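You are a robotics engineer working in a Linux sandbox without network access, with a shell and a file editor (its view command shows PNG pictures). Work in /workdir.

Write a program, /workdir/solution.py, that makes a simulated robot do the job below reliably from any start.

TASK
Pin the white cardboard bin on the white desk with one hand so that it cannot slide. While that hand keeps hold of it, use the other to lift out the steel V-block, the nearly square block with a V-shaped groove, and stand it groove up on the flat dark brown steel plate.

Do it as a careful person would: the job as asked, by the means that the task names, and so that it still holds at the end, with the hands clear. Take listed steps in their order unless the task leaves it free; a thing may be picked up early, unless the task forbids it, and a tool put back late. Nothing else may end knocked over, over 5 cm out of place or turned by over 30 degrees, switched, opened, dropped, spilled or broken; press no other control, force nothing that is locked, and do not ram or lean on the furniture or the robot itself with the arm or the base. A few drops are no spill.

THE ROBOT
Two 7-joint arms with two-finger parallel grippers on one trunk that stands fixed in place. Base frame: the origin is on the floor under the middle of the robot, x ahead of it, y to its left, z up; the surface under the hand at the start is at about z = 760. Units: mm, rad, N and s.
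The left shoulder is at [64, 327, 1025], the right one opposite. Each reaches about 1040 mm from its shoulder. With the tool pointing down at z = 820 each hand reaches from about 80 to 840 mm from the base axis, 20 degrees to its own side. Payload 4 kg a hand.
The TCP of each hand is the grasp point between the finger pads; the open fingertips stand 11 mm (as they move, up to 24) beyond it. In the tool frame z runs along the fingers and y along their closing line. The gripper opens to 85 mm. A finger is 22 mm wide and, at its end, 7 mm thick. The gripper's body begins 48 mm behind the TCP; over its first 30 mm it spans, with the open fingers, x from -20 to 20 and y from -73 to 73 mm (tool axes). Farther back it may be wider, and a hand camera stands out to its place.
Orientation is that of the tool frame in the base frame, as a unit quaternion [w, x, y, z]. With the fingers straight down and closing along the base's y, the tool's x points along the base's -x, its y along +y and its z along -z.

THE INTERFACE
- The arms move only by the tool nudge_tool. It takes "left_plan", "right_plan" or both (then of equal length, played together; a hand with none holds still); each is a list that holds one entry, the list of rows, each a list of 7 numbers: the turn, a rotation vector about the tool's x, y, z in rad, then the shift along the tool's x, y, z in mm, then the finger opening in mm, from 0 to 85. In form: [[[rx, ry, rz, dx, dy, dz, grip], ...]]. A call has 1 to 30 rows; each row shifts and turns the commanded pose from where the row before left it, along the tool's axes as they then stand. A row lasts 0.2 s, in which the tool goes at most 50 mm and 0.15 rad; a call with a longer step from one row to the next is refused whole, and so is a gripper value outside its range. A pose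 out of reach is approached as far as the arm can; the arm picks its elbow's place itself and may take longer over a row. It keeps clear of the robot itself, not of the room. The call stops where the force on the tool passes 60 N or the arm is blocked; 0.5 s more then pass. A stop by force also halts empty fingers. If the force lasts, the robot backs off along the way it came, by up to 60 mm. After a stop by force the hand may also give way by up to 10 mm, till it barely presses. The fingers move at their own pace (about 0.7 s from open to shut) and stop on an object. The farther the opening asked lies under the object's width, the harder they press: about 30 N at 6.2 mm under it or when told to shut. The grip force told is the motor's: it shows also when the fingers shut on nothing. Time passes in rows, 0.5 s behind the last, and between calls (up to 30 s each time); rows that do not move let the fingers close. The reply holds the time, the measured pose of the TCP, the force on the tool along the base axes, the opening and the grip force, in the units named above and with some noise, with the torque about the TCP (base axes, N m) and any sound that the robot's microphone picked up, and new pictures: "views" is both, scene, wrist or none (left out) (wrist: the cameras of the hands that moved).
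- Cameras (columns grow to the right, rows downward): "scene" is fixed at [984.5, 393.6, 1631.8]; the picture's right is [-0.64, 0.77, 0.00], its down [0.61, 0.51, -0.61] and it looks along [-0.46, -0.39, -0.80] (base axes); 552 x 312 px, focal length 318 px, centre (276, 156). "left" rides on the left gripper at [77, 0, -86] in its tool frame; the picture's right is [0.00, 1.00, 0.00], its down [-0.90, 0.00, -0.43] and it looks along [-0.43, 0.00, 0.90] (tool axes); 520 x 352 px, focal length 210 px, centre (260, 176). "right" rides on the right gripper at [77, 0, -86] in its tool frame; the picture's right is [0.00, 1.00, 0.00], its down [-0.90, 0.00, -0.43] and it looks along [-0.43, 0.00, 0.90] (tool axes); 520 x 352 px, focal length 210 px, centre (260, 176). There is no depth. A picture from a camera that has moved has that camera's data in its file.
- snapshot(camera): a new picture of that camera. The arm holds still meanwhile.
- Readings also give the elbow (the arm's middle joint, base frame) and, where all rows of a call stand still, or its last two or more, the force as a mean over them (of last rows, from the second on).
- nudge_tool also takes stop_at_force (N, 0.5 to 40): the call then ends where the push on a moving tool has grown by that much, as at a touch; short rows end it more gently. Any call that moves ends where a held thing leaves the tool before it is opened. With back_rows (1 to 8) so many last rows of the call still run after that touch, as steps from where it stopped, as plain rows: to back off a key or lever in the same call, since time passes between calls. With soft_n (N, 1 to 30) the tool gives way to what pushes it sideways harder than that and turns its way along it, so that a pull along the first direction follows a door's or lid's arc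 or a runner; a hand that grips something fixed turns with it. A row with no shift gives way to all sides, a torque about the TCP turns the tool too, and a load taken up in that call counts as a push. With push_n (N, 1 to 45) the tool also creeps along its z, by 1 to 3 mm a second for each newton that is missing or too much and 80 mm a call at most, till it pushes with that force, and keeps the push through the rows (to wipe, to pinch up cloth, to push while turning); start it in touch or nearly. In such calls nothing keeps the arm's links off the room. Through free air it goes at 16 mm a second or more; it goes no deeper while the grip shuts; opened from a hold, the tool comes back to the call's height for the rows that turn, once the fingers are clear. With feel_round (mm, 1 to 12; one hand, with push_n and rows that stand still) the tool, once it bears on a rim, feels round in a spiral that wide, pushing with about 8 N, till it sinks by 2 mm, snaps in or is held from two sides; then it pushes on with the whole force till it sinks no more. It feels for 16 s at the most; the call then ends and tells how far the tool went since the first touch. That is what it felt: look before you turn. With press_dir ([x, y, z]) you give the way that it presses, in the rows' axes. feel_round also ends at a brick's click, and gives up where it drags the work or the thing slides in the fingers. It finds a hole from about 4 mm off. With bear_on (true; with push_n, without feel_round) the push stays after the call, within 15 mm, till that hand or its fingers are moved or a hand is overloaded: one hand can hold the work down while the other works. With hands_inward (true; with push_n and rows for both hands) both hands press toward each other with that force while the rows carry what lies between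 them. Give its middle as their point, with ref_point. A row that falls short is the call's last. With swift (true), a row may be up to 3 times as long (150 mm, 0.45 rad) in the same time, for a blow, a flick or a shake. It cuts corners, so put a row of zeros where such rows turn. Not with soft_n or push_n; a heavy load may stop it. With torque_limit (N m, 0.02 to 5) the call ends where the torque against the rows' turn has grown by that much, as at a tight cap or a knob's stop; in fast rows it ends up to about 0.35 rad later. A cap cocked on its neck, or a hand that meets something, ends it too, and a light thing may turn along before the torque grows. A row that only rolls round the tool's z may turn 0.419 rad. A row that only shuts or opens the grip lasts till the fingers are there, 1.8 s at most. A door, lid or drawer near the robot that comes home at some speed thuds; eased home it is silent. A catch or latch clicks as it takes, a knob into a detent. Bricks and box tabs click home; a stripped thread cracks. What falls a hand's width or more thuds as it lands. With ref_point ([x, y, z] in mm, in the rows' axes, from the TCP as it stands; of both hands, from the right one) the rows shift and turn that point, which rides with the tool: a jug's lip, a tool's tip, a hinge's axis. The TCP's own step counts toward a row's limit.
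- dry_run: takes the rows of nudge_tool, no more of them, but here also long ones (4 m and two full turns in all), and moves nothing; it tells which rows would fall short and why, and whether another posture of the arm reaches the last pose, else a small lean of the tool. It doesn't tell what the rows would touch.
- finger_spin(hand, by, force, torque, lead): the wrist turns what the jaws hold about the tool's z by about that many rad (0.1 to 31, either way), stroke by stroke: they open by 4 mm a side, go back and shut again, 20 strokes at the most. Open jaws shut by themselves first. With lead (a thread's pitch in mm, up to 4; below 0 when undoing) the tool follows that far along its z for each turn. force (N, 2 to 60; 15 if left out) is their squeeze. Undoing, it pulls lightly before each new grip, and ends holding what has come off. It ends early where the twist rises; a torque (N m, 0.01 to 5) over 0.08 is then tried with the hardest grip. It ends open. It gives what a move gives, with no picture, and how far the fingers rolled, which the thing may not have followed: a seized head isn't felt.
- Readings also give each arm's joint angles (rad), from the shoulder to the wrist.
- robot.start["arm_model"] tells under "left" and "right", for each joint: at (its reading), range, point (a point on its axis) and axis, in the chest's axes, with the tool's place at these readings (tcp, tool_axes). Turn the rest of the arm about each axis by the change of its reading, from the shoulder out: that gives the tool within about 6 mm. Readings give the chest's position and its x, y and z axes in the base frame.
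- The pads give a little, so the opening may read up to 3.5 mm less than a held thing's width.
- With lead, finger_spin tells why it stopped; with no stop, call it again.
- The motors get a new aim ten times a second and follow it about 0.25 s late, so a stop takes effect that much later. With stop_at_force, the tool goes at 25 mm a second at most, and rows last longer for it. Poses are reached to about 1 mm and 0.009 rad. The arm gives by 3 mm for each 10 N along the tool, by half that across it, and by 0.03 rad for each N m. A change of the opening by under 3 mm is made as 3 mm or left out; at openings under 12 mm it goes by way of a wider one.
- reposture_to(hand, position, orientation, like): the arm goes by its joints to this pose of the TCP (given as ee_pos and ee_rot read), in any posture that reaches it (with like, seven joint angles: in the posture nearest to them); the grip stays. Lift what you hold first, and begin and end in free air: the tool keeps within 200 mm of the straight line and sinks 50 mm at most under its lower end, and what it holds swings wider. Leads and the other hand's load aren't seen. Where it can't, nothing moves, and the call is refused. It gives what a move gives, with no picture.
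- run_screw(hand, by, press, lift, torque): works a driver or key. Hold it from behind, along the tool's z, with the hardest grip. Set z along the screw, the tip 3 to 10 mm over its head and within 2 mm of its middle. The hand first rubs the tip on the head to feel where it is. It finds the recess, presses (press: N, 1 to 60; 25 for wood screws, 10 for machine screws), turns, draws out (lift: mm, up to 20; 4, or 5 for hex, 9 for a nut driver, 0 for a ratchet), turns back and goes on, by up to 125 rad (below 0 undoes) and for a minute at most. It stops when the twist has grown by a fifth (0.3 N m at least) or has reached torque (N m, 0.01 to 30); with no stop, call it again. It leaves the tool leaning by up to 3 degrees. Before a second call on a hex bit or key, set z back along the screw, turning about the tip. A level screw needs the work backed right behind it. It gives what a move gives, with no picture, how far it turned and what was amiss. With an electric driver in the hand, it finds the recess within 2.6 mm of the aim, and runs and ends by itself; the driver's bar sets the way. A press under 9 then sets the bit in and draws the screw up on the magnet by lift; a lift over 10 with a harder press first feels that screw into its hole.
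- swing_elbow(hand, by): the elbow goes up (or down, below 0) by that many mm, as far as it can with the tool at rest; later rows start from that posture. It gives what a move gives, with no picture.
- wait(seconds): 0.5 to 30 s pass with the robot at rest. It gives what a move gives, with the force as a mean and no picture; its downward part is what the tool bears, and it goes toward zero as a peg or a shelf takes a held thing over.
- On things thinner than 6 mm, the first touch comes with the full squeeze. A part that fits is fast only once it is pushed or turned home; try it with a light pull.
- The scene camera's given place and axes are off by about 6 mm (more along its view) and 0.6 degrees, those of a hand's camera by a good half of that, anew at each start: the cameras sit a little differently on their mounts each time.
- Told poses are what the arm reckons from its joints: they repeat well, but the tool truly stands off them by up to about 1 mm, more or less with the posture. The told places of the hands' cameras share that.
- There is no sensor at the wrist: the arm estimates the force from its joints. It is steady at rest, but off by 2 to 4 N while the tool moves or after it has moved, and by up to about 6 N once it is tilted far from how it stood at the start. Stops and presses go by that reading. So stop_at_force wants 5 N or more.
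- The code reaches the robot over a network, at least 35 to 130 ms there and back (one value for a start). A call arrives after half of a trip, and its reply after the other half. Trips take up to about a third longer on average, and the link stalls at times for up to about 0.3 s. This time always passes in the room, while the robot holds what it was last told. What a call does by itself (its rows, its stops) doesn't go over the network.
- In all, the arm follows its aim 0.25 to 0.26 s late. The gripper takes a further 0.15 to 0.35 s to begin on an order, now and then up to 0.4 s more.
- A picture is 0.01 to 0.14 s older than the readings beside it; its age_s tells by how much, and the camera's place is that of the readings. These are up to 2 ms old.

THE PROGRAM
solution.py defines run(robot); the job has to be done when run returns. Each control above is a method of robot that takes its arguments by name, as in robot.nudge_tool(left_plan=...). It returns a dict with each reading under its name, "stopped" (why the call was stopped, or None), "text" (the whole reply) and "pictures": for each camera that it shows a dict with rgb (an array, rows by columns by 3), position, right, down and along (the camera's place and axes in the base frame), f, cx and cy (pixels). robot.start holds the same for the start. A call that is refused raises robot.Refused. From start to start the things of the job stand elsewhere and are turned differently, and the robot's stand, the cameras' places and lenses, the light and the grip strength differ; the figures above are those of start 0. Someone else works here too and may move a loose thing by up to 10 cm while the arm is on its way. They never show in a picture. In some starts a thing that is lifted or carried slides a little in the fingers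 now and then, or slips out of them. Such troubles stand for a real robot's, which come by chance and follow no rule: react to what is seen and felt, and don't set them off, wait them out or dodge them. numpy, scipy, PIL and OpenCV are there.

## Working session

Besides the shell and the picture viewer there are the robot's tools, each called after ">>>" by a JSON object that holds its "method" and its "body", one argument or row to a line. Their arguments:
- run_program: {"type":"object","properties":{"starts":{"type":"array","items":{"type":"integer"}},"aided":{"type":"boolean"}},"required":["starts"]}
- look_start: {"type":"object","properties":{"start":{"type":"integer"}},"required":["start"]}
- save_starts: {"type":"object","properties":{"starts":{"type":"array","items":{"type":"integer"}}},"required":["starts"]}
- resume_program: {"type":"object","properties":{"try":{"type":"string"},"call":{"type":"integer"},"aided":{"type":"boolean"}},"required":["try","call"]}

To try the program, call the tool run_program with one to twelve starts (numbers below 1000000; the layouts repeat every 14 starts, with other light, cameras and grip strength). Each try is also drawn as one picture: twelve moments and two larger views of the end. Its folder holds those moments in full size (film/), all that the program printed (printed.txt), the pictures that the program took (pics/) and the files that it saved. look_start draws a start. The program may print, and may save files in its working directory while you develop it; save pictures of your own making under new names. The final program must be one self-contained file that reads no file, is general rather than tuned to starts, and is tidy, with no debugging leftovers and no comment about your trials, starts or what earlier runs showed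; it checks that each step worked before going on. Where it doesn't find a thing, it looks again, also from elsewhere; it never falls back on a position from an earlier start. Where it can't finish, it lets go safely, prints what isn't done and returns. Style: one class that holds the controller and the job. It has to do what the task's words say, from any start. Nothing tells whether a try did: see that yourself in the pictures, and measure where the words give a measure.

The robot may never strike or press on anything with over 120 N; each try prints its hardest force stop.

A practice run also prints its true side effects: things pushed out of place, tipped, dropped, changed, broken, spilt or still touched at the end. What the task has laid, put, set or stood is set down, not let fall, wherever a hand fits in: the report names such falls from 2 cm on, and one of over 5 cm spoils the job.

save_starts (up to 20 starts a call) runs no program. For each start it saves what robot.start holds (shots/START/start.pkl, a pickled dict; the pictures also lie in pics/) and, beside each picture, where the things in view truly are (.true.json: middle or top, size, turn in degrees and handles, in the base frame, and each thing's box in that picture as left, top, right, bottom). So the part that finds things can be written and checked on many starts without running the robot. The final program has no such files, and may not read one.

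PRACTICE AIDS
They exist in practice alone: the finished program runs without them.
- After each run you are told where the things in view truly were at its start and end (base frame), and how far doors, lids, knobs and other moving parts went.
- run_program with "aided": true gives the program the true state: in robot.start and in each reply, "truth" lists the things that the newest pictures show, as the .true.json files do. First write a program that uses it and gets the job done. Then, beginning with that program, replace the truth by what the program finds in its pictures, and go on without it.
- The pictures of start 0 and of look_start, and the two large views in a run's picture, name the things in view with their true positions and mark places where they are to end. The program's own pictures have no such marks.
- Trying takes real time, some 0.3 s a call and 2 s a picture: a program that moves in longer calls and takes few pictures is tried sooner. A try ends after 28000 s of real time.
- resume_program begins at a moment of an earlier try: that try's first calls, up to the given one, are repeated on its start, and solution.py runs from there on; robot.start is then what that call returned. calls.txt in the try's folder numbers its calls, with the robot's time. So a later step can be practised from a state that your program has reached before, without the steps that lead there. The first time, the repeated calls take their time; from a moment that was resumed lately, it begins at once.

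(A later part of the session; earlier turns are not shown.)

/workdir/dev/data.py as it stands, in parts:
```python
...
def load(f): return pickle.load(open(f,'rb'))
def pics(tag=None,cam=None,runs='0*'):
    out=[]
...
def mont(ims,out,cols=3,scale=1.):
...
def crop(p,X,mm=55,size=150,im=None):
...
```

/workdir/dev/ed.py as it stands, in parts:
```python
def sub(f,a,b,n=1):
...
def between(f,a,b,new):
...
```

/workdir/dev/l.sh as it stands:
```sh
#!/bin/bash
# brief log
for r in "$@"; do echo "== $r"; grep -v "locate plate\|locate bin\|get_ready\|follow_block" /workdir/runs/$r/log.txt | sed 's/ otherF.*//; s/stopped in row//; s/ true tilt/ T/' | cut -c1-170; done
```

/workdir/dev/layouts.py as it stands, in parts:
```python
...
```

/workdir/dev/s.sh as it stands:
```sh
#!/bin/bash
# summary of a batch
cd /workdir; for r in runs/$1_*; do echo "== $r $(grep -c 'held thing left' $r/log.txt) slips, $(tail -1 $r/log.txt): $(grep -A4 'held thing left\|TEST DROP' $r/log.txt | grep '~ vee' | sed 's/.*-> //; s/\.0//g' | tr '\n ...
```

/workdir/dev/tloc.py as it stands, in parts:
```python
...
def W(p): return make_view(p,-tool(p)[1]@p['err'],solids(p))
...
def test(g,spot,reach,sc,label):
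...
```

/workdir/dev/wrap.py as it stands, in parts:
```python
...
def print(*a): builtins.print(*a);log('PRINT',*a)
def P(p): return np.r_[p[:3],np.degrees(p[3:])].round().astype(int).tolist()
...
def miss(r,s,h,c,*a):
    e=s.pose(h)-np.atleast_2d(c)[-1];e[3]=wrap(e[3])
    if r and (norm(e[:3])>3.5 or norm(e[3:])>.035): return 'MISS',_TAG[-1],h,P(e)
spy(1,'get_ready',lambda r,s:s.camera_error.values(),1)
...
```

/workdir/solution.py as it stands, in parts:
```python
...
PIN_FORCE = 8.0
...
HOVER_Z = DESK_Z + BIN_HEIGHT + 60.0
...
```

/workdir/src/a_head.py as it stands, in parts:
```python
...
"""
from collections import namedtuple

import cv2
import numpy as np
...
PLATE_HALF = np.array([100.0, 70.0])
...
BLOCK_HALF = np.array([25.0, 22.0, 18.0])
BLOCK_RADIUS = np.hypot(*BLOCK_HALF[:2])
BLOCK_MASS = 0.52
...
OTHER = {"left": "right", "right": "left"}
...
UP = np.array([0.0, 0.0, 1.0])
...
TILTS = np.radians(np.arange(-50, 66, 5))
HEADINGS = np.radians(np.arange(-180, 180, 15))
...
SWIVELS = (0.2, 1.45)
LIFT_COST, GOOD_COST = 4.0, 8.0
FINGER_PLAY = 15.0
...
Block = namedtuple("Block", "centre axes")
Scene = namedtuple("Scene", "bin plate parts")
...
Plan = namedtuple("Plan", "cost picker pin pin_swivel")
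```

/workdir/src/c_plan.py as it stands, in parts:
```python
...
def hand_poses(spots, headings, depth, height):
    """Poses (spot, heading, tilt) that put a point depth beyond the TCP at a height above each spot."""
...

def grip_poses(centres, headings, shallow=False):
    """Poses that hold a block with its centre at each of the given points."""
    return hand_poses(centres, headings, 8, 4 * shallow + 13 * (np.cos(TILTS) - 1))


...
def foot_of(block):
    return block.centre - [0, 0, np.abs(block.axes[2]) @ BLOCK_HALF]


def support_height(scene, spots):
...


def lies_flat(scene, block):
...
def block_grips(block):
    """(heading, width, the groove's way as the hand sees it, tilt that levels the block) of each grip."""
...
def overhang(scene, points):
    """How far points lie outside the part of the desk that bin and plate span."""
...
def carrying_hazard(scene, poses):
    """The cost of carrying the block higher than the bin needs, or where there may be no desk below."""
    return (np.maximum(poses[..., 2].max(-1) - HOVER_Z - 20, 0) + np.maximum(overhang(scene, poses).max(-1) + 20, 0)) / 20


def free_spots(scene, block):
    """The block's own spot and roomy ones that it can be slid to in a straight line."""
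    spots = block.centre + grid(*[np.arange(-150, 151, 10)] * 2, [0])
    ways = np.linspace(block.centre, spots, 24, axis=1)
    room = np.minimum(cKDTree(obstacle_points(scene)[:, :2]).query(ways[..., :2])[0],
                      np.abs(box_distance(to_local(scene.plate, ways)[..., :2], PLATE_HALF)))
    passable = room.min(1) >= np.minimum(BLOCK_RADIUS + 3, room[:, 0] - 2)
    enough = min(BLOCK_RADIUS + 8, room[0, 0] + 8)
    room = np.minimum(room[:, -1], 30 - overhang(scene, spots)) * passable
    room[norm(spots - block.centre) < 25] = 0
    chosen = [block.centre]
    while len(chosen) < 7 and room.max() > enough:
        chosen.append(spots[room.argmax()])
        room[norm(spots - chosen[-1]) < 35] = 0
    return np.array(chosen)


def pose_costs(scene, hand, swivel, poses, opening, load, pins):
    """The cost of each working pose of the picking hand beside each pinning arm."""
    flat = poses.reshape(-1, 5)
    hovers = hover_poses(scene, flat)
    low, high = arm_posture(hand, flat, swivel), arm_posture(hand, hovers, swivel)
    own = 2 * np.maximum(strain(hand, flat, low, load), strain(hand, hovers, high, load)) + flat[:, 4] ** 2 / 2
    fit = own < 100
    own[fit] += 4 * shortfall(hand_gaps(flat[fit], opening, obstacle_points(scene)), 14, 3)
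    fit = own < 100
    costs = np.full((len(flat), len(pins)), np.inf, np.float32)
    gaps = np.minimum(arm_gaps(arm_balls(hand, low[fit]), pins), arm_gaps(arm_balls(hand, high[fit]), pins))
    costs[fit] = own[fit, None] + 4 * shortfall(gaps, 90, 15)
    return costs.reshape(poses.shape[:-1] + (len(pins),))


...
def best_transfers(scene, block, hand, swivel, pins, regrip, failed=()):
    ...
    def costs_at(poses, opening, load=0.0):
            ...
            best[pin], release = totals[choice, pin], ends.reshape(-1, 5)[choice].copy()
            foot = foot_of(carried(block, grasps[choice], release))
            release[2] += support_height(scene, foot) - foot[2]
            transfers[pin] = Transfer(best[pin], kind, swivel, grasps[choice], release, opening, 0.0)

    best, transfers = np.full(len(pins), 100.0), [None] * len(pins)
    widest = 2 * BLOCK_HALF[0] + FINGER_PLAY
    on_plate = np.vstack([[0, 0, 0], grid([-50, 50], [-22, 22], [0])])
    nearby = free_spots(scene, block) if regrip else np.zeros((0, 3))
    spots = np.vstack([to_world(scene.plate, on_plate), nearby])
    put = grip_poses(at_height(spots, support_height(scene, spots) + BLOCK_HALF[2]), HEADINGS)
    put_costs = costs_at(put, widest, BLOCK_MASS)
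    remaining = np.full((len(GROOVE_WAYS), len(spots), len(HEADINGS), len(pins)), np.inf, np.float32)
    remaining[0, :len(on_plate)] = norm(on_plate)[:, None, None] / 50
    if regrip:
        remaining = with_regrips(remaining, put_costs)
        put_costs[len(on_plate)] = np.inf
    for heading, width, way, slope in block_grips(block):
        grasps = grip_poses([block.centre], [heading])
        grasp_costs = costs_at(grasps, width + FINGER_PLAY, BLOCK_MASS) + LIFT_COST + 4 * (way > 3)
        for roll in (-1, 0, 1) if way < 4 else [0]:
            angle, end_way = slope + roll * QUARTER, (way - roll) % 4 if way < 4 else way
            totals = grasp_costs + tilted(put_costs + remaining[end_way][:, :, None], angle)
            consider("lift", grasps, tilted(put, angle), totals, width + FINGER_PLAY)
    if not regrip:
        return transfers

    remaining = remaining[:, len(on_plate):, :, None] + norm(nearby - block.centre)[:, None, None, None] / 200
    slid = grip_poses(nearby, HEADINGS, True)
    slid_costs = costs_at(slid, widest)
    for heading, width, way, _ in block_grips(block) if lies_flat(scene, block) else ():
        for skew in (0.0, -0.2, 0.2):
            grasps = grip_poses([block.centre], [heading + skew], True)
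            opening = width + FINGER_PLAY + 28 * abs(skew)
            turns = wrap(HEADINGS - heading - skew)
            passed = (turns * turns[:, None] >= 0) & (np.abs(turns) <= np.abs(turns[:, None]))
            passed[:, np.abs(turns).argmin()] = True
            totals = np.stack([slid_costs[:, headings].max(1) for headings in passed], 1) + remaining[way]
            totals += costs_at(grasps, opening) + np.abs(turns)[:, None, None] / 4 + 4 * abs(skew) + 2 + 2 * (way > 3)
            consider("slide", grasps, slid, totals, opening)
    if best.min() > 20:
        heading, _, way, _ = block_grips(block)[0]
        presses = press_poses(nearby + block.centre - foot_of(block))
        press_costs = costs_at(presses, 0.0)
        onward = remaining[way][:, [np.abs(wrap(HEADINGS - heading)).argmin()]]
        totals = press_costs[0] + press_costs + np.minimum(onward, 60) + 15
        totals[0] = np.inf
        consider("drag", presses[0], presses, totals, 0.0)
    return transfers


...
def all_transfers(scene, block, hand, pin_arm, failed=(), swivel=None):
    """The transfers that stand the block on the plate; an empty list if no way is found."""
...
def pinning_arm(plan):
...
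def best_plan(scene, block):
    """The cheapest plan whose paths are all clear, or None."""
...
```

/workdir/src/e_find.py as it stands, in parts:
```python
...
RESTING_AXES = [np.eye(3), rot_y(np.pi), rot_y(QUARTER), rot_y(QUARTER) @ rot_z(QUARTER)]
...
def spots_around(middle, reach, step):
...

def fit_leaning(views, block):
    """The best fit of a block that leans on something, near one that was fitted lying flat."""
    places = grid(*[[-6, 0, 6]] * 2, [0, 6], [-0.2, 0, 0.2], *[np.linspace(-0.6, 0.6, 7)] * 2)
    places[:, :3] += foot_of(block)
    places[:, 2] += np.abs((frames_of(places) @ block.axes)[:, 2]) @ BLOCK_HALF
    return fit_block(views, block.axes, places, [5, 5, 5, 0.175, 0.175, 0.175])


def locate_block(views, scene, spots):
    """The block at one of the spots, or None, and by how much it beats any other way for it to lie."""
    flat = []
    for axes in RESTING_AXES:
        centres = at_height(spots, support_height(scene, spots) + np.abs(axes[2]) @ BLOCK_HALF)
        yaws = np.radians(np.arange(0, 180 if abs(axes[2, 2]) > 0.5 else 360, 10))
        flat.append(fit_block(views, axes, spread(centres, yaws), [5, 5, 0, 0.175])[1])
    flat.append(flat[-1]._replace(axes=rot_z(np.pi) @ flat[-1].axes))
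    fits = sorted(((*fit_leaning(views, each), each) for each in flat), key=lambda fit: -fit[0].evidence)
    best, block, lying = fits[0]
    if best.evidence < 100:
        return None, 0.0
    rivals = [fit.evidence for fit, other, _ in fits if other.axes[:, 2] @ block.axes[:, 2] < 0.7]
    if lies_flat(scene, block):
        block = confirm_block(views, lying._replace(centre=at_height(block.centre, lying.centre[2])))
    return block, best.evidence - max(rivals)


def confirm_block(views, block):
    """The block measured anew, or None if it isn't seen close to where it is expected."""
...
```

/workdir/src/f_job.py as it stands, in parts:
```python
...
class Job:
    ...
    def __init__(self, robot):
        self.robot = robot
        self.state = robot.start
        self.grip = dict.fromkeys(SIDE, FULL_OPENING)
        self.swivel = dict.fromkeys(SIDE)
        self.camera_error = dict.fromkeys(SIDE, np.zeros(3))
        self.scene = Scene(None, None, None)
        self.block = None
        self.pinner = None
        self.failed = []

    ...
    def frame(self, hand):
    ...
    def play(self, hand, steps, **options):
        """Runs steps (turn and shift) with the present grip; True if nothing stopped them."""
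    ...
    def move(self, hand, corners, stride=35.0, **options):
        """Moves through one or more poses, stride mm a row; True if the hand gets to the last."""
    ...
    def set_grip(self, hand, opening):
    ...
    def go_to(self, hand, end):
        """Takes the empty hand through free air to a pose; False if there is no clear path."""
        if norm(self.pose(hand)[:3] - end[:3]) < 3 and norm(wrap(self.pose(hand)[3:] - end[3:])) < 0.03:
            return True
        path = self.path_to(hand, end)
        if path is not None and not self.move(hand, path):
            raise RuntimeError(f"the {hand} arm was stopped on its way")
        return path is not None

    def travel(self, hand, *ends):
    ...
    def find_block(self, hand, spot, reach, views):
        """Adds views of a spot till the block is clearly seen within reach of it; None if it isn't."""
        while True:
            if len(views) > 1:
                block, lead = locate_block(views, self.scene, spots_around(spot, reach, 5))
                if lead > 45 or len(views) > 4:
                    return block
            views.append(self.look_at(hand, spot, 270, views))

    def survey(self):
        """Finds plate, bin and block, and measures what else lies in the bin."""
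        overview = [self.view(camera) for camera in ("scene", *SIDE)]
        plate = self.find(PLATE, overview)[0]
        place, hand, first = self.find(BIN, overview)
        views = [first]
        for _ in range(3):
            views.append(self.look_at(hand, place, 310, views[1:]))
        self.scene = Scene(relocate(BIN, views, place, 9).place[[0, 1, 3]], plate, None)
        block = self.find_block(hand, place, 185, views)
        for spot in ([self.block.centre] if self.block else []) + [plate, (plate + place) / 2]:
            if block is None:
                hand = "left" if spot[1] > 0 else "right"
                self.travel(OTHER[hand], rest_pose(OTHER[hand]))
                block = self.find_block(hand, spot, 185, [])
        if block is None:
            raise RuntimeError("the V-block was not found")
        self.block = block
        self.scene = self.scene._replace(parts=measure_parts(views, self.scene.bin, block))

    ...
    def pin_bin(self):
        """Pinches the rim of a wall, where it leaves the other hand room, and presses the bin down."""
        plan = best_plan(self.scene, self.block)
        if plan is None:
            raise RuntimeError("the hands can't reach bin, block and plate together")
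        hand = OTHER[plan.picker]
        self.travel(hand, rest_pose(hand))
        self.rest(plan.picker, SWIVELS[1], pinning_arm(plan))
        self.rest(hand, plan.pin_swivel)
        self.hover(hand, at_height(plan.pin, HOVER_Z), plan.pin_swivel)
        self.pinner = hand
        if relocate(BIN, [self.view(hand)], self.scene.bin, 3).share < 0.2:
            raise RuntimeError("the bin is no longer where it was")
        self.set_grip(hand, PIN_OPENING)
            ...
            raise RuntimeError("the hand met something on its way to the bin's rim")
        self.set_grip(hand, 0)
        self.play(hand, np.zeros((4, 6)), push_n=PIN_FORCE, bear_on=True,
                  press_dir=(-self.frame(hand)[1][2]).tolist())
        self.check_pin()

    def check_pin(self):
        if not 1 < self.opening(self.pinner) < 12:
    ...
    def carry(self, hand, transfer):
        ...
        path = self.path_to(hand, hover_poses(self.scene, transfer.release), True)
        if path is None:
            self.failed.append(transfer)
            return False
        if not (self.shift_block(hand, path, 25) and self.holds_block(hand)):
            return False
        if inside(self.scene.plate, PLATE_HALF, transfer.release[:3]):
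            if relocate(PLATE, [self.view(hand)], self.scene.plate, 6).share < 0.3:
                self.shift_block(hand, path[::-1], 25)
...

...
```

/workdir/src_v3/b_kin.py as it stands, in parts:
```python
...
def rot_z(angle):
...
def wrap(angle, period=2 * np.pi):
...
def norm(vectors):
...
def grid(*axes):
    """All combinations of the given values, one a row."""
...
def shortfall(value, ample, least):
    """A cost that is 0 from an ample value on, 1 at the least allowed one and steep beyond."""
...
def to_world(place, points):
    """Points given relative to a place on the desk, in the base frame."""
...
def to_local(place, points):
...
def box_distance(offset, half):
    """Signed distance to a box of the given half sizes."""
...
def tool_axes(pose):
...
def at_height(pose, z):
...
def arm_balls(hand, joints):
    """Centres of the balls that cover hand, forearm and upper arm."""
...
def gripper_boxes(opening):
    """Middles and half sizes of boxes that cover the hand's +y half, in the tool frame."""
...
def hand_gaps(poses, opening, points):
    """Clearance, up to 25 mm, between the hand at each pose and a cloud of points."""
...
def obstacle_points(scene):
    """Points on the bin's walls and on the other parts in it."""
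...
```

```bash
cd /workdir; dev/s.sh 020
```

```text
== runs/020_start104 0 slips,   328 cpu 119: [825, -97, 788] 81 90;[742, -220, 784] 7 0;
  137   STOP carry stopped in row 4 (right hand): the arm was blocked [[813.1, 116.0, 799.2]]
  140   STOP carry stopped in row 3 (right hand): the arm was blocked [[813.1, 116.3, 799.2]]
== runs/020_start105 0 slips,   304 cpu 90: [687, -188, 778] -130 0;[725, -265, 784] -120 0;[691, -261, 784] -162 0;
  257 hover left 0.2 -0.55
== runs/020_start106 0 slips,   485 cpu 224: [799, 105, 788] 180 90;[663, -154, 788] -131 90;[680, -134, 788] -148 90;
   41 find_path NONE left [830, 168, 910, -76, 55] [678, -121, 837, -30, 55]
   99 move MISS aim right [3, 0, 3, 0, 0]
== runs/020_start126 2 slips,   360 cpu 116: [419, 146, 785] -178 90;[368, -33, 785] -130 90;[410, -193, 784] 173 0;[408, -198, 784] 175 0;[367, 14, 778] -79 0;
  200 hover left 0.2 0.67
== runs/020_start127 1 slips,   286 cpu 97: [639, -239, 791] 4 90;[640, -242, 791] 9 90;[700, -243, 784] -24 0;
  176 hover right 0.2 0.61
== runs/020_start128 0 slips,   391 cpu 188: [824, 164, 781] -26 0;
  155 move MISS carry left [-3, 6, -2, 0, 5]
  175 PRINT Letting go, because the V-block is out of the free hand's reach.
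  231 PRINT Letting go, because the hands can't reach bin, block and plate together.
  279 PRINT Letting go, because the hands can't reach bin, block and plate together.
  323 PRINT Letting go, because the hands can't reach bin, block and plate together.
  368 PRINT Letting go, because the hands can't reach bin, block and plate together.
  391 PRINT Not done: the V-block has not been stood groove up on the plate, because the hands can't reach bin, block an
== runs/020_start129 0 slips,   457 cpu 211: [729, 252, 781] -168 0;[723, 253, 781] -130 0;[668, 139, 782] -172 90;
   40 find_path NONE left [731, 250, 910, -75, 55] [716, -302, 837, -30, 55]
   83 hover right 0.2 0.68
== runs/020_start131 0 slips,   548 cpu 253: [685, 209, 781] 146 180;[664, 209, 781] 125 180;[676, 241, 781] 113 180;
  128 find_path NONE left [732, 206, 922, -90, 22] [679, 212, 910, -34, 50]
== runs/020_start135 0 slips,   478 cpu 191: [653, -49, 784] -92 0;[618, -88, 784] -115 0;[589, -86, 784] -93 0;
  253 PRINT Letting go, because the left arm was stopped on its way.
== runs/020_start136 0 slips,   262 cpu 75: [831, -146, 784] -116 0;[803, -139, 784] -90 0;[835, -165, 784] -47 0;
   85 hover left 0.2 0.83
  150 move MISS carry right [-1, 1, -3, 0, -14]
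  191 move MISS carry right [-3, 0, -5, 0, -19]
== runs/020_start138 1 slips,   528 cpu 244: [437, -66, 778] 146 0;[562, -90, 778] 122 0;[601, -129, 778] 67 0;[596, -126, 778] 80 0;
  158 PRINT Letting go, because the V-block was lost from sight.
  318 elbow_is_out right NO -0.66
  336 elbow_is_out right NO -0.67
  336 hover right 1.45 -0.67
== runs/020_start139 0 slips,  1492 cpu 1066: [852, 96, 781] -44 0;[842, 93, 785] -32 90;[736, 24, 821] -45 90;
   83 hover left 0.2 0.69
  196   ~ lot bin [789.0, 153.0, 805.0] 19.0 -> [787.0, 151.0, 805.0] 19.0 0
  237 PRINT Letting go, because the V-block was lost from sight.
  551 PRINT Letting go, because the V-block was not found.
  860 PRINT Letting go, because the V-block was not found.
 1163 PRINT Letting go, because the V-block was not found.
 1234 move MISS survey left [1, -3, -2, 0, 0]
 1466 PRINT Letting go, because the V-block was not found.
 1492 PRINT Not done: the V-block has not been stood groove up on the plate, because the V-block was not found.
```

```bash
cd /workdir; dev/l.sh 020_start135 | awk '$1>=205 && $1<=255' | cut -c1-150; dev/l.sh 020_start138 | awk '($1>=85 && $1<=160)||($1>=300 && $1<=360)' | cut -c1-150; python - <<'E'
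exec(open('/workdir/dev/env.py').read())
ims=[]
for r,X in (('020_start128',[824,164,781]),('020_start139',[737,24,821])):
    ps=pics('follow_block','hand',r)[-2:]+pics('survey','hand',r)[11:13];ims+=[crop(p,X,110,300) for p in ps]
ps=pics('follow_block','hand','020_start138')[:4];ims+=[crop(p,[437,-66,778],110,300) for p in ps]
mont(ims,'v/f20.png',4)
E
```

```text
  210 TEST DROP [630, -81, 830, 6, 42]
  210 carry False [629, -82, 830, 6, 42] F [0.2, -0.1, -1.5] open 0.0
  213   ~ vee block [653.0, -49.0, 784.0] -92.0 -> [618.0, -88.0, 784.0] -115.0 0
  216 locate_block 2 188/0.58 110/0.56 4/0.31 85/0.51 69/0.46 lead 78 [618.6 -87.1 784. ] up [0.0, 0.0, 1.0] err [0.6 0.9 0. ] 0 T 0
  216 all_transfers lift7 (0.2, [612, -84, 791, -25, 60], [629, -81, 791, 0, 60], 65)
  226 confirm_block 98/0.58 [618.6 -87.1 784. ] up [0.0, 0.0, 1.0] err [0.6 0.9 0. ] 0 T 0
  233 take_hold True [613, -85, 791, -24, 60] F [-1.5, -0.7, -0.7] open 49.9
  242 TEST DROP [615, -83, 836, -9, 38]
  242 carry False [615, -83, 836, -9, 38] F [-0.5, -1.1, 0.0] open 0.0
  246   ~ vee block [618.0, -88.0, 784.0] -115.0 -> [589.0, -86.0, 784.0] -93.0 0
  253 PRINT Letting go, because the left arm was stopped on its way.
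   91 pin_bin [510, 314, 825, 3, 0] F [-0.3, 1.7, 8.5] open 3.6
   91 all_transfers lift7 (1.45, [601, 143, 791, -64, -15], [751, -209, 794, -180, -15], 65)
   98 confirm_block 91/0.56 [599.7 144.5 781. ] up [0.0, 0.0, 1.0] err [-1.3  0.5  0. ] 1 T 0
  106 take_hold True [601, 143, 792, -63, -15] F [0.9, 2.4, 5.2] open 50.0
  116 TEST DROP [564, 65, 918, -19, 15]
  116 carry False [564, 65, 918, -19, 16] F [1.8, 3.0, 2.5] open 0.0
  118   ~ vee block [601.0, 144.0, 781.0] -154.0 -> [437.0, -66.0, 778.0] 146.0 0
  120 locate_block 2 4/0.32 21/0.34 -5/0.29 -10/0.28 -7/0.28 lead 0 None
  129 locate_block 3 -43/0.19 -39/0.23 10/0.32 -27/0.26 -55/0.22 lead 0 None
  142 locate_block 4 -83/0.22 -56/0.17 -50/0.17 -55/0.23 -25/0.25 lead 0 None
  158 locate_block 5 -123/0.19 -85/0.16 -89/0.12 -122/0.19 -106/0.20 lead 0 None
  158 PRINT Letting go, because the V-block was lost from sight.
  310 pin_bin [584, 318, 853, -177, 0] F [-2.7, 1.2, 7.2] open 3.6
  310 all_transfers lift4 (1.45, [436, -66, 787, -124, -5], [751, -209, 793, -180, -5], 65)
  318 elbow_is_out right NO -0.66
  336 elbow_is_out right NO -0.67
  336 hover right 1.45 -0.67
  336 confirm_block 102/0.59 [436.7 -65.  778. ] up [0.0, 0.0, 1.0] err [-0.3  1.   0. ] -0 T 0
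  344 take_hold True [436, -66, 787, -124, -5] F [2.1, 3.1, 0.8] open 50.0
  351 TEST DROP [562, -90, 826, -141, -5]
  351 carry False [562, -89, 827, -141, -5] F [0.7, 1.0, 1.8] open 0.0
  354   ~ vee block [437.0, -66.0, 778.0] 146.0 -> [562.0, -90.0, 778.0] 122.0 0
```

View /workdir/v/f20.png

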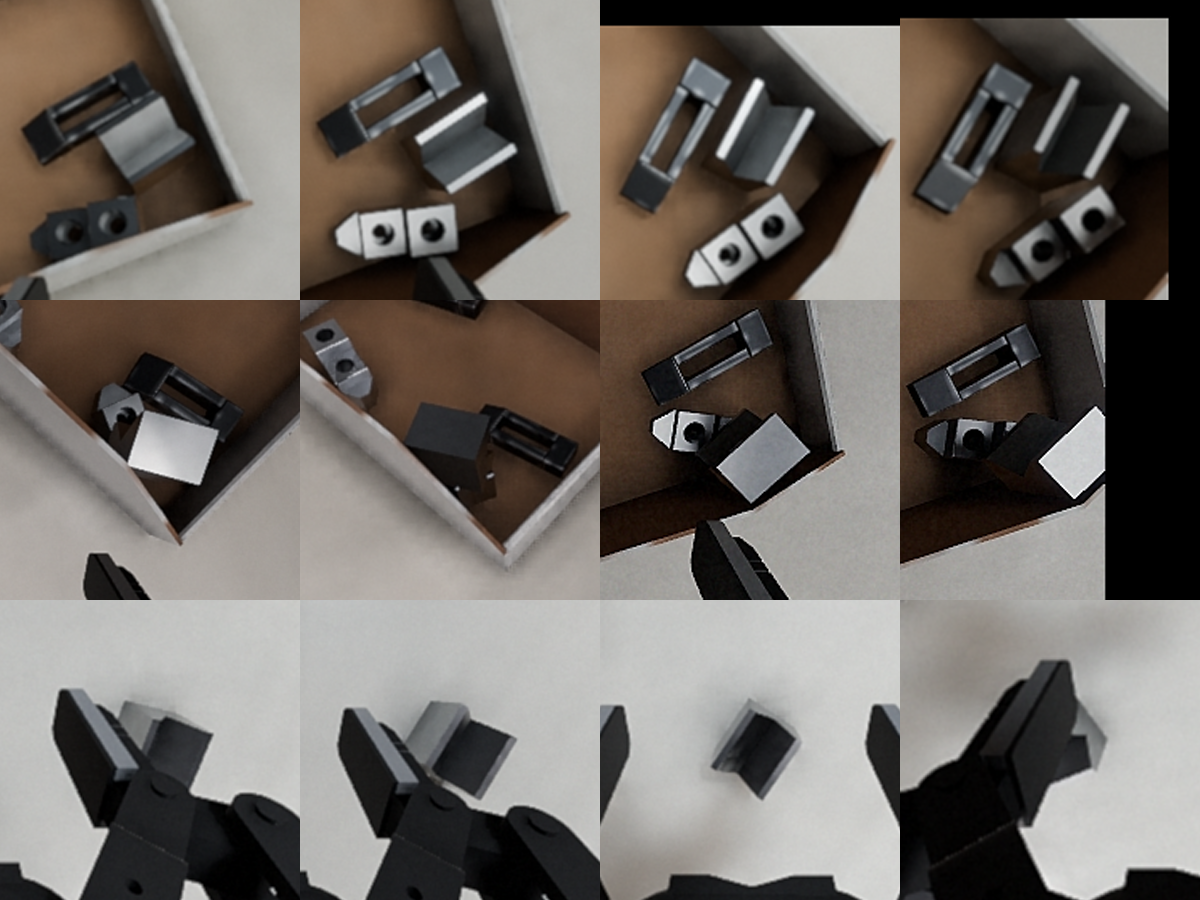

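```bash
cd /workdir; cat > /tmp/e5.py <<'E'
exec(open('/workdir/dev/ed.py').read())
sub('src/e_find.py','''def fit_leaning(''','''def resting_points(scene, spots):
    """Where a block at each spot may rest: on desk, plate or bin floor, or on top of another part."""
    parts = to_world(scene.bin, scene.parts)
    tops = ((norm(spots[:, None, :2] - parts[:, :2]) < 15) * parts[:, 2]).max(1, initial=0)
    return np.vstack([at_height(spots, support_height(scene, spots)), at_height(spots, tops)[tops > 0]])


def fit_leaning(''')
sub('src/e_find.py','''    flat = []
    for axes in RESTING_AXES:
        centres = at_height(spots, support_height(scene, spots) + np.abs(axes[2]) @ BLOCK_HALF)
''','''    feet, flat = resting_points(scene, spots), []
    for axes in RESTING_AXES:
        centres = feet + np.abs(axes[2]) @ BLOCK_HALF * UP
''')
sub('src/e_find.py','''        block = confirm_block(views, lying._replace(centre=at_height(block.centre, lying.centre[2])))
''','''        height = support_height(scene, block.centre) + np.abs(lying.axes[2]) @ BLOCK_HALF
        block = confirm_block(views, Block(at_height(block.centre, height), lying.axes))
''')
sub('src/f_job.py','Scene(None, None, None)','Scene(None, None, np.zeros((0, 3)))')
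sub('src/f_job.py','place[[0, 1, 3]], plate, None)','place[[0, 1, 3]], plate, self.scene.parts)')
sub('src/f_job.py','''        """Adds views of a spot till the block is clearly seen within reach of it; None if it isn't."""''','''        """Adds views of a spot, and searches ever farther from it, till the block is clearly seen; or None."""''')
sub('src/f_job.py','''                    return block
            views.append''','''                    return block
                reach += 0 if block else 45
            views.append''')
sub('src/f_job.py','''to a pose; False if there is no clear path."""''','''to a pose; False if it finds no way there."""''')
sub('src/f_job.py','''        if path is not None and not self.move(hand, path):
            raise RuntimeError(f"the {hand} arm was stopped on its way")
        return path is not None
''','''        if path is None:
            return False
        arrived = self.move(hand, path)
        if self.state["stopped"]:
            raise RuntimeError(f"the {hand} arm was stopped on its way")
        return arrived
''')
sub('src/c_plan.py','''def grip_poses(centres, headings, shallow=False):
    """Poses that hold a block with its centre at each of the given points."""
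    return hand_poses(centres, headings, 8, 4 * shallow + 13 * (np.cos(TILTS) - 1))''','''def grip_poses(centres, headings, raised=0):
    """Poses that hold a block with its centre at each of the given points."""
    return hand_poses(centres, headings, 8, raised + 13 * (np.cos(TILTS) - 1))''')
sub('src/c_plan.py','grip_poses(nearby, HEADINGS, True)','grip_poses(nearby, HEADINGS, 4)')
sub('src/c_plan.py','[heading + skew], True)','[heading + skew], 4)')
sub('src/c_plan.py','''    for heading, width, way, slope in block_grips(block):
        grasps = grip_poses([block.centre], [heading])
        grasp_costs = costs_at(grasps, width + FINGER_PLAY, BLOCK_MASS) + LIFT_COST + 4 * (way > 3)
''','''    for (heading, width, way, slope), raised in product(block_grips(block), (0, 14)):
        grasps = grip_poses([block.centre], [heading], raised)
        grasp_costs = costs_at(grasps, width + FINGER_PLAY, BLOCK_MASS) + LIFT_COST + 4 * (way > 3) + raised
''')
sub('src/a_head.py','from collections import namedtuple\n','from collections import namedtuple\nfrom itertools import product\n')
sub('dev/wrap.py',"    if r and (norm(e[:3])>3.5","    if not s.state['stopped'] and (norm(e[:3])>3.5")
E
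python /tmp/e5.py; cat > /tmp/t1.py <<'E'
exec(open('/workdir/dev/tloc.py').read().split("if __name__")[0])
ps=pics('follow_block','hand','020_start139')[-5:];sc=Scene(*ps[0]['scene'])
for n in (2,3): test(ps[:n],ps[0]['block'][0],130,sc,'top')
b,_=locate_block([W(p) for p in ps[:3]],sc,spots_around(ps[0]['block'][0],130,5));h=ps[0]['cam'];ob=arm_balls(OTHER[h],np.array(ps[0]['state'][OTHER[h]+'_joint angles']))
if b: print([(t.kind,round(t.cost),P(t.grasp),P(t.release)) for t in all_transfers(sc,b,h,ob)])
E
cat > /tmp/t2.py <<'E'
exec(open('/workdir/dev/tloc.py').read().split("if __name__")[0])
ps=pics('follow_block','hand','020_start128')[-2:];sc=Scene(*ps[0]['scene']);b=Block(np.array([824,164,781.]),rot_z(np.radians(-26)))
h=ps[0]['cam'];ob=arm_balls(OTHER[h],np.array(ps[0]['state'][OTHER[h]+'_joint angles']))
print([(t.kind,round(t.cost),P(t.grasp),P(t.release)) for t in all_transfers(sc,b,h,ob)])
for r in (0,10,14,18):
    G=grip_poses([b.centre],[np.radians(-26)],r)[0,0,12:20];m,hf=gripper_boxes(44);A=tool_axes(G)
    print(r,hand_gaps(G,59,obstacle_points(sc)),G[:,2]+A[:,2]@m[0]-abs(A[:,2])@hf[0])
ps=pics('follow_block','hand','020_start138')[:5];sc=Scene(*ps[0]['scene'])
for n in (3,4): test(ps[:n],ps[0]['block'][0],130+45*(n-2),sc,'far')
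E
(python /tmp/t1.py > /tmp/a.txt 2>&1 & python /tmp/t2.py > /tmp/b.txt 2>&1; wait); cat /tmp/a.txt /tmp/b.txt
```

```text
020_start139 top 2 T 90 dist 13 -12/0.24 -2/0.29 34/0.43 75/0.48 51/0.42 lead 0 None 11s
020_start139 top 3 T 90 dist 13 -17/0.00 -28/0.25 -14/0.00 136/0.51 107/0.46 lead 29 (array([ 0.7, -0.3, -0.4]), [0.0, 1.0, 0.0], -180) 11s
[('drag', 21, [733, 17, 869, -120, -20], [583, -123, 830, -120, -20]), ('lift', 5, [589, -114, 793, 45, -25], [371, -212, 787, 135, 65])]
[]
0 [-1.6 -1.6 -2.4 -3.4 -4.9 -6.  -5.4 -3.7] [766.9 766.9 766.9 767.  767.  767.1 767.1 767.2]
10 [ 1.7  0.8  0.7 -0.4 -1.5 -2.9 -6.  -7.5] [776.9 776.9 776.9 777.  777.  777.1 777.1 777.2]
14 [ 2.3  1.7  0.7 -0.4 -1.2 -2.3 -4.4 -7.1] [780.9 780.9 780.9 781.  781.  781.1 781.1 781.2]
18 [ 3.3  2.4  1.7  0.8 -0.4 -1.5 -2.6 -4.6] [784.9 784.9 784.9 785.  785.  785.1 785.1 785.2]
020_start138 far 3 T 0 dist 184 42/0.42 18/0.38 37/0.40 18/0.35 26/0.37 lead 0 None 22s
020_start138 far 4 T 0 dist 184 231/0.55 87/0.43 47/0.42 80/0.44 70/0.40 lead 145 (array([-0.5, -0.5,  0. ]), [0.0, 0.0, 1.0], -1) 27s
```

```bash
cd /workdir; cat > /tmp/e6.py <<'E'
exec(open('/workdir/dev/ed.py').read())
between('src/c_plan.py','def free_spots(','def pose_costs','''def free_spots(scene, block):
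    """The block's own spot and roomy ones near it, and to which of them it can be slid in a straight line."""
    spots = block.centre + np.vstack([[0, 0, 0], grid(*[np.arange(-150, 151, 10)] * 2, [0])])
    ways = np.linspace(block.centre, spots, 24, axis=1)
    room = np.minimum(cKDTree(obstacle_points(scene)[:, :2]).query(ways[..., :2])[0],
                      np.abs(box_distance(to_local(scene.plate, ways)[..., :2], PLATE_HALF)))
    passable = (room.min(1) >= np.clip(room[0, 0] - 2, 12, BLOCK_RADIUS + 3)) & lies_flat(scene, block)
    room = np.minimum(room[:, -1], 30 - overhang(scene, spots))
    merit = (room > np.clip(room[0], 25, BLOCK_RADIUS) + 8) * (room + 1000 * passable)
    merit[norm(spots - block.centre) < 25] = 0
    chosen = [0]
    while len(chosen) < 7 and merit.max() > 0:
        chosen.append(merit.argmax())
        merit[norm(spots - spots[chosen[-1]]) < 35] = 0
    return spots[chosen], passable[chosen]


''')
sub('src/c_plan.py','''    own[fit] += 4 * shortfall(hand_gaps(flat[fit], opening, obstacle_points(scene)), 14, 3)
''','''    room = hand_gaps(flat[fit], opening, obstacle_points(scene))
    own[fit] += np.minimum(4 * shortfall(room, 14, 3), TIGHT_COST * (1 + shortfall(room, 3, -2)))
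''')
sub('src/a_head.py','LIFT_COST, GOOD_COST = 4.0, 8.0','LIFT_COST, GOOD_COST, TIGHT_COST = 4.0, 8.0, 25.0')
sub('src/c_plan.py','''    nearby = free_spots(scene, block) if regrip else np.zeros((0, 3))
''','''    nearby, passable = free_spots(scene, block) if regrip else (np.zeros((0, 3)), [])
''')
sub('src/c_plan.py','''    if not regrip:
        return transfers
''','''    if not any(passable):
        return transfers
''')
sub('src/c_plan.py','''    slid = grip_poses(nearby''','''    remaining[:, ~passable] = np.inf
    slid = grip_poses(nearby''')
sub('src/c_plan.py',' if lies_flat(scene, block) else ():',':')
sub('src/c_plan.py','        totals[0] = np.inf\n','        totals[0] = totals[~passable] = np.inf\n')
E
python /tmp/e6.py; sed -i '/^for n in/d' /tmp/t1.py /tmp/t2.py; (python /tmp/t1.py > /tmp/a.txt 2>&1 & python /tmp/t2.py > /tmp/b.txt 2>&1; wait); cat /tmp/a.txt; head -1 /tmp/b.txt
cat > /tmp/mc.py <<'E'
exec(open('/workdir/dev/env.py').read())
rng=np.random.default_rng(int(sys.argv[1]))
t0=time.time()
while time.time()-t0<420:
    s=rng.integers(14);sc,p=pickle.load(open(f'/tmp/plan{s}.pkl','rb'));sc=Scene(*sc);p=Plan(*p);b0=to_world(sc.bin,[54,-63,0]);O=obstacle_points(sc)
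    while True:
        face=rng.choice(4,p=[.4,.1,.25,.25]);A=rot_z(rng.uniform(0,6.28))@RESTING_AXES[face]
        c=b0+rng.random()**2*(np.r_[sc.plate[:2],760]-b0)+rng.normal(size=3)*50;c[2]=support_height(sc,c)+abs(A[2])@BLOCK_HALF
        if box_distance((at_height(O,c[2])-c)@A,BLOCK_HALF).min()>2.5 and overhang(sc,c)<0: break
    bl=Block(c,A);t=time.time();T=all_transfers(sc,bl,p.picker,pinning_arm(p));msg=''
    if not T:
        q=best_plan(sc,bl);msg='REPIN '+('FAIL' if q is None else f'{q.picker} {q.cost:.0f}')
        if q is None: pickle.dump((s,c,A),open(f'/tmp/fail_{s}_{int(c[0])}.pkl','wb'))
    print(s,'face',face,to_local(sc.bin,c)[:2].round(),*['%s%.0f'%(x.kind,x.cost) for x in T],msg,'%.0fs'%(time.time()-t),flush=True)
E
(python /tmp/mc.py 11 > /tmp/a.txt 2>&1 & python /tmp/mc.py 12 > /tmp/b.txt 2>&1; wait); cat /tmp/a.txt /tmp/b.txt | wc -l; cat /tmp/a.txt /tmp/b.txt | grep -E "REPIN|[a-z][2-9][0-9]|rror"
```

```text
[('lift', 55, [734, 21, 831, 45, 30], [367, -210, 799, 105, 30]), ('lift', 5, [364, -201, 798, 105, -45], [367, -212, 790, 105, 45])]
[('lift', 58, [822, 165, 805, -26, 15], [733, 16, 802, -75, 15]), ('lift', 11, [733, 19, 788, -75, 40], [786, -155, 794, -30, 40])]
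93
11 face 3 [-83. 143.] drag38 lift14 lift5  11s
0 face 0 [ 83. -41.] drag22 lift5  6s
2 face 1 [-228. -294.] REPIN right 17 17s
2 face 2 [  61. -117.] slide21 lift13  8s
0 face 1 [  66. -106.] lift22 slide11 lift5  13s
6 face 1 [ 82. -13.] REPIN FAIL 251s
11 face 2 [-176.   81.] drag24 lift9 lift5  10s
5 face 0 [174. -13.] slide20 lift10  8s
10 face 2 [38. 16.] slide21 lift18 slide9 lift5  11s
7 face 0 [-33.  36.] drag23 lift6  3s
6 face 3 [ 76. -79.] slide29 lift15 lift5  8s
9 face 2 [ 73. -66.] drag77 lift34 lift17 lift6  13s
9 face 2 [-129.  212.] REPIN right 8 20s
4 face 1 [-305.  160.] lift35 lift31 slide16 lift9  14s
6 face 3 [ 51. -53.] slide26 lift16 lift5  6s
1 face 3 [159. -57.] drag71 lift12 lift5  9s
10 face 0 [ 154. -199.] lift62  2s
9 face 0 [  83. -132.] REPIN FAIL 6s
2 face 3 [-209. -262.] slide29 slide20 lift14  7s
9 face 0 [ 30. -55.] lift25  2s
6 face 3 [ 96. -54.] drag77 drag40 lift17 lift5  8s
3 face 0 [339. 452.] drag79 slide12 lift7  3s
7 face 3 [ 70. -80.] drag21 lift5  4s
7 face 0 [  71. -119.] drag21 lift5  4s
9 face 2 [22. 24.] lift31 lift19 lift7  15s
10 face 3 [  79. -123.] slide22 lift13 lift5  13s
4 face 3 [73.  1.] drag24 lift9  20s
6 face 2 [23. -9.] slide25 lift16 slide9 lift5  9s
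4 face 3 [-194.  113.] REPIN right 8 28s
2 face 0 [  73. -137.] drag28 lift12  9s
0 face 2 [-102.  216.] drag35 lift8  9s
5 face 2 [463. -57.] slide39 lift31 slide15 lift9  15s
8 face 2 [  75. -145.] drag28 lift11 lift5  10s
4 face 1 [-182.   16.] lift37 lift31 slide20 lift11  27s
10 face 0 [ 161. -209.] lift22  3s
10 face 2 [  41. -144.] lift20  4s
```

```bash
cd /workdir; for r in runs/020_* runs/018_*; do echo "$r $(grep -h 'take_hold\|carry [TF]' $r/log.txt | sed 's/.*otherF \[.*, .*, \(.*\)\]/\1/' | tr '\n' ' ')"; done;  (python dev/tplan.py 0 1 2 3 4 5 6 > /tmp/a.txt &  python dev/tplan.py 7 8 9 10 11 12 13 > /tmp/b.txt; wait); cat /tmp/a.txt /tmp/b.txt | grep -v path | awk '/==/{printf "\n%s %s %s %s:",$3,$4,$5,$6} !/==/{printf " %s%s",$1,$2}'
```

```text
runs/020_start104 7.7 7.1 7.1 7.4 7.3 7.1 7.2 7.4 9.1 
runs/020_start105 7.9 7.4 8.3 8.2 8.1 7.8 7.9 7.7 7.7 
runs/020_start106 8.3 7.9 8.0   172   STOP take_hold stopped in row 20 (right hand): touch [[786.0, 98.7, 839.5]] 8.3   212   STOP take_hold stopped in row 20 (right hand): touch [[814.5, 96.9, 838.2]] 7.8 7.7 7.8 7.4 8.0 7.8 7.3 8.8 
runs/020_start126 7.8 8.0 8.0 8.3 7.9 8.1 8.4 8.3 8.3 8.3 7.6 7.6 
runs/020_start127 8.4 7.5 7.5 7.4 7.1 7.3 7.3 7.4 7.7 7.3 
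runs/020_start128 6.8 6.8 7.2 
runs/020_start129 6.9 8.9 6.5 7.9 6.8 5.9 6.7 6.4 4.6 4.8 
runs/020_start131 6.5 7.9 7.5 8.3 7.5 8.3 6.8 8.6 9.2 8.0 8.8 8.9 
runs/020_start135 7.3 7.5 7.7 7.5 7.0 7.4 7.7 7.7 7.4 
runs/020_start136 8.2 8.4 8.5 8.0 8.1 7.8 7.6 7.8 
runs/020_start138 7.6 7.1 8.6 8.3 8.1 8.1 9.1 8.7 6.1 9.0 
runs/020_start139 8.6 8.0 7.7 7.7 7.4 8.5 
runs/018_start112 7.8 8.2 
runs/018_start113 8.1 7.8 7.4 6.9 7.6 
runs/018_start114 8.5 7.6 7.6 
runs/018_start115 7.7 7.3 7.9 8.7 8.0 7.4 
runs/018_start116 6.1 6.8 8.5 7.8 7.7 7.3 7.3 7.6 
runs/018_start117 7.0 7.6 
runs/018_start118 8.8 8.6 8.8 
runs/018_start119 6.9 8.5 8.1 
runs/018_start120 8.3 8.7 7.9 
runs/018_start121 8.0 8.2 6.7 
runs/018_start124 8.4 7.2 
runs/018_start125 8.7 7.6 7.2 8.0 7.9 

0 18s 5.9 left: lift4.3
1 21s 4.1 right: lift4.1
2 17s 18.9 left: slide15.6 lift12.0
3 30s 15.3 left: slide13.1 lift11.8 lift6.3
4 23s 7.1 left: lift5.2
5 26s 10.5 left: lift8.4
6 12s 12.1 right: slide11.9 lift6.0
7 12s 12.4 right: slide8.6 lift4.8
8 46s 10.1 right: slide10.1 lift6.7
9 11s 18.0 left: slide16.1 lift6.9
10 11s 4.5 right: lift4.5
11 27s 4.5 right: lift4.5
12 30s 6.5 right: lift6.5
13 10s 6.1 left: lift4.4
```

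```bash
cd /workdir; cat > /tmp/e7.py <<'E'
exec(open('/workdir/dev/ed.py').read())
sub('src/f_job.py','''                  press_dir=(-self.frame(hand)[1][2]).tolist())
        self.check_pin()
''','''                  press_dir=(-self.frame(hand)[1][2]).tolist())
        if self.state[f"{hand}_ft_force"][2] < PIN_FORCE / 3:
            raise RuntimeError("the hand doesn't bear on the bin")
''')
sub('src/f_job.py','''        self.set_grip(hand, 0)
        self.play(hand, np.zeros((4, 6))''','''        self.set_grip(hand, 0)
        self.check_pin()
        self.play(hand, np.zeros((4, 6))''')
between('src/c_plan.py','    return (np.maximum(poses[..., 2].max(-1) - HOVER_Z','\n\ndef free_spots','''    too_high, too_far = poses[..., 2].max(-1) - HOVER_Z - 20, overhang(scene, poses).max(-1) + 20
    return (np.maximum(too_high, 0) + np.maximum(too_far, 0)) / 20
''')
E
python /tmp/e7.py; dev/build.sh; wc -l solution.py; awk 'length>115{print FILENAME":"FNR": "length}' solution.py; python -m pyflakes solution.py 2>&1 | head; python - <<'E'
import ast,re
s=open('/workdir/solution.py').read();t=ast.parse(s)
names=set()
for n in ast.walk(t):
    if isinstance(n,ast.FunctionDef): names.add(n.name)
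for n in t.body:
    if isinstance(n,ast.Assign):
        for x in ast.walk(n.targets[0]):
            if isinstance(x,ast.Name): names.add(x.id)
print([n for n in names if len(re.findall(r'\b'+n+r'\b',s))<2])
E
sed -n '/^def best_transfers/,/^def pin_poses/p' solution.py
```

```text
1353 solution.py
solution.py:360: 119
solution.py:482: 118
solution.py:503: 116
solution.py:810: 120
python3.13: No module named pyflakes
['__init__']
def best_transfers(scene, block, hand, swivel, pins, regrip, failed=()):
    """For each pinning arm, the first transfer of the cheapest way onto the plate, or None.

    With regrip, the block may first be slid, dragged by its top, or put down elsewhere and
    rolled over, till a grip fits that stands it on the plate. Grips that have failed cost more.
    """
    def costs_at(poses, opening, load=0.0):
        costs = pose_costs(scene, hand, swivel, poses, opening, load, pins)
        for apart in (poses - transfer.grasp for transfer in failed if transfer.swivel == swivel):
            costs[(norm(apart[..., :3]) < 20) & (norm(wrap(apart[..., 3:])) < 0.2)] += 15
        return costs

    def consider(kind, grasps, ends, totals, opening):
        grasps, totals = np.broadcast_to(grasps, ends.shape).reshape(-1, 5), totals.reshape(-1, len(pins))
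        for pin in np.flatnonzero(totals.min(0) < best):
            choice = totals[:, pin].argmin()
            best[pin], release = totals[choice, pin], ends.reshape(-1, 5)[choice].copy()
            foot = foot_of(carried(block, grasps[choice], release))
            release[2] += support_height(scene, foot) - foot[2]
            transfers[pin] = Transfer(best[pin], kind, swivel, grasps[choice], release, opening, 0.0)

    best, transfers = np.full(len(pins), 100.0), [None] * len(pins)
    widest = 2 * BLOCK_HALF[0] + FINGER_PLAY
    on_plate = np.vstack([[0, 0, 0], grid([-50, 50], [-22, 22], [0])])
    nearby, passable = free_spots(scene, block) if regrip else (np.zeros((0, 3)), [])
    spots = np.vstack([to_world(scene.plate, on_plate), nearby])
    put = grip_poses(at_height(spots, support_height(scene, spots) + BLOCK_HALF[2]), HEADINGS)
    put_costs = costs_at(put, widest, BLOCK_MASS)
    remaining = np.full((len(GROOVE_WAYS), len(spots), len(HEADINGS), len(pins)), np.inf, np.float32)
    remaining[0, :len(on_plate)] = norm(on_plate)[:, None, None] / 50
    if regrip:
        remaining = with_regrips(remaining, put_costs)
        put_costs[len(on_plate)] = np.inf
    for (heading, width, way, slope), raised in product(block_grips(block), (0, 14)):
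        grasps = grip_poses([block.centre], [heading], raised)
        grasp_costs = costs_at(grasps, width + FINGER_PLAY, BLOCK_MASS) + LIFT_COST + 4 * (way > 3) + raised
        for roll in (-1, 0, 1) if way < 4 else [0]:
            angle, end_way = slope + roll * QUARTER, (way - roll) % 4 if way < 4 else way
            totals = grasp_costs + tilted(put_costs + remaining[end_way][:, :, None], angle)
            consider("lift", grasps, tilted(put, angle), totals, width + FINGER_PLAY)
    if not any(passable):
        return transfers

    remaining = remaining[:, len(on_plate):, :, None] + norm(nearby - block.centre)[:, None, None, None] / 200
    remaining[:, ~passable] = np.inf
    slid = grip_poses(nearby, HEADINGS, 4)
    slid_costs = costs_at(slid, widest)
    for heading, width, way, _ in block_grips(block):
        for skew in (0.0, -0.2, 0.2):
            grasps = grip_poses([block.centre], [heading + skew], 4)
            opening = width + FINGER_PLAY + 28 * abs(skew)
            turns = wrap(HEADINGS - heading - skew)
            passed = (turns * turns[:, None] >= 0) & (np.abs(turns) <= np.abs(turns[:, None]))
            passed[:, np.abs(turns).argmin()] = True
            totals = np.stack([slid_costs[:, headings].max(1) for headings in passed], 1) + remaining[way]
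            totals += costs_at(grasps, opening) + np.abs(turns)[:, None, None] / 4 + 4 * abs(skew) + 2 + 2 * (way > 3)
            consider("slide", grasps, slid, totals, opening)
    if best.min() > 20:
        heading, _, way, _ = block_grips(block)[0]
        presses = press_poses(nearby + block.centre - foot_of(block))
        press_costs = costs_at(presses, 0.0)
        onward = remaining[way][:, [np.abs(wrap(HEADINGS - heading)).argmin()]]
        totals = press_costs[0] + press_costs + np.minimum(onward, 60) + 15
        totals[0] = totals[~passable] = np.inf
        consider("drag", presses[0], presses, totals, 0.0)
    return transfers


def next_transfer(scene, block, hand, pin_arm, failed, swivel):
    """The cheapest transfer whose paths are clear, or None. The given swivel is preferred."""
    failed, rest = list(failed), rest_pose(hand, pin_arm)
    for _ in range(5):
        options = []
        for regrip in (False, True):
            if min((option.cost for option in options), default=np.inf) > GOOD_COST:
                for each in SWIVELS:
                    options += filter(None, best_transfers(scene, block, hand, each, pin_arm[None], regrip, failed))
        if not options:
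            break
        transfer = min(options, key=lambda option: option.cost + (option.swivel != swivel))
        stops = [rest, hover_poses(scene, transfer.grasp), hover_poses(scene, transfer.release)]
        joints = arm_posture(hand, np.array(stops), transfer.swivel)
        if find_path(scene, hand, joints[0], *stops[:2], pin_arm) is not None:
            if transfer.kind != "lift":
                return transfer
            path = find_path(scene, hand, joints[1], *stops[1:], pin_arm, True)
            if path is not None:
                return transfer._replace(hazard=carrying_hazard(scene, path))
        failed.append(transfer)
    return None


def all_transfers(scene, block, hand, pin_arm, failed=(), swivel=None):
    """The transfers that stand the block on the plate; an empty list if no way is found."""
    transfers = []
    while len(transfers) < 6:
        transfer = next_transfer(scene, block, hand, pin_arm, failed, swivel)
        if transfer is None or (len(transfers) > 1 and transfer.cost > transfers[-2].cost - 1):
            break
        transfers.append(transfer)
        held = block if transfer.kind == "drag" else squared(block, transfer.grasp)
        block, swivel = carried(held, transfer.grasp, transfer.release), transfer.swivel
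        if stands_on_plate(scene, block) and transfer.kind == "lift":
            return transfers
    return []


def pin_poses(scene):
```

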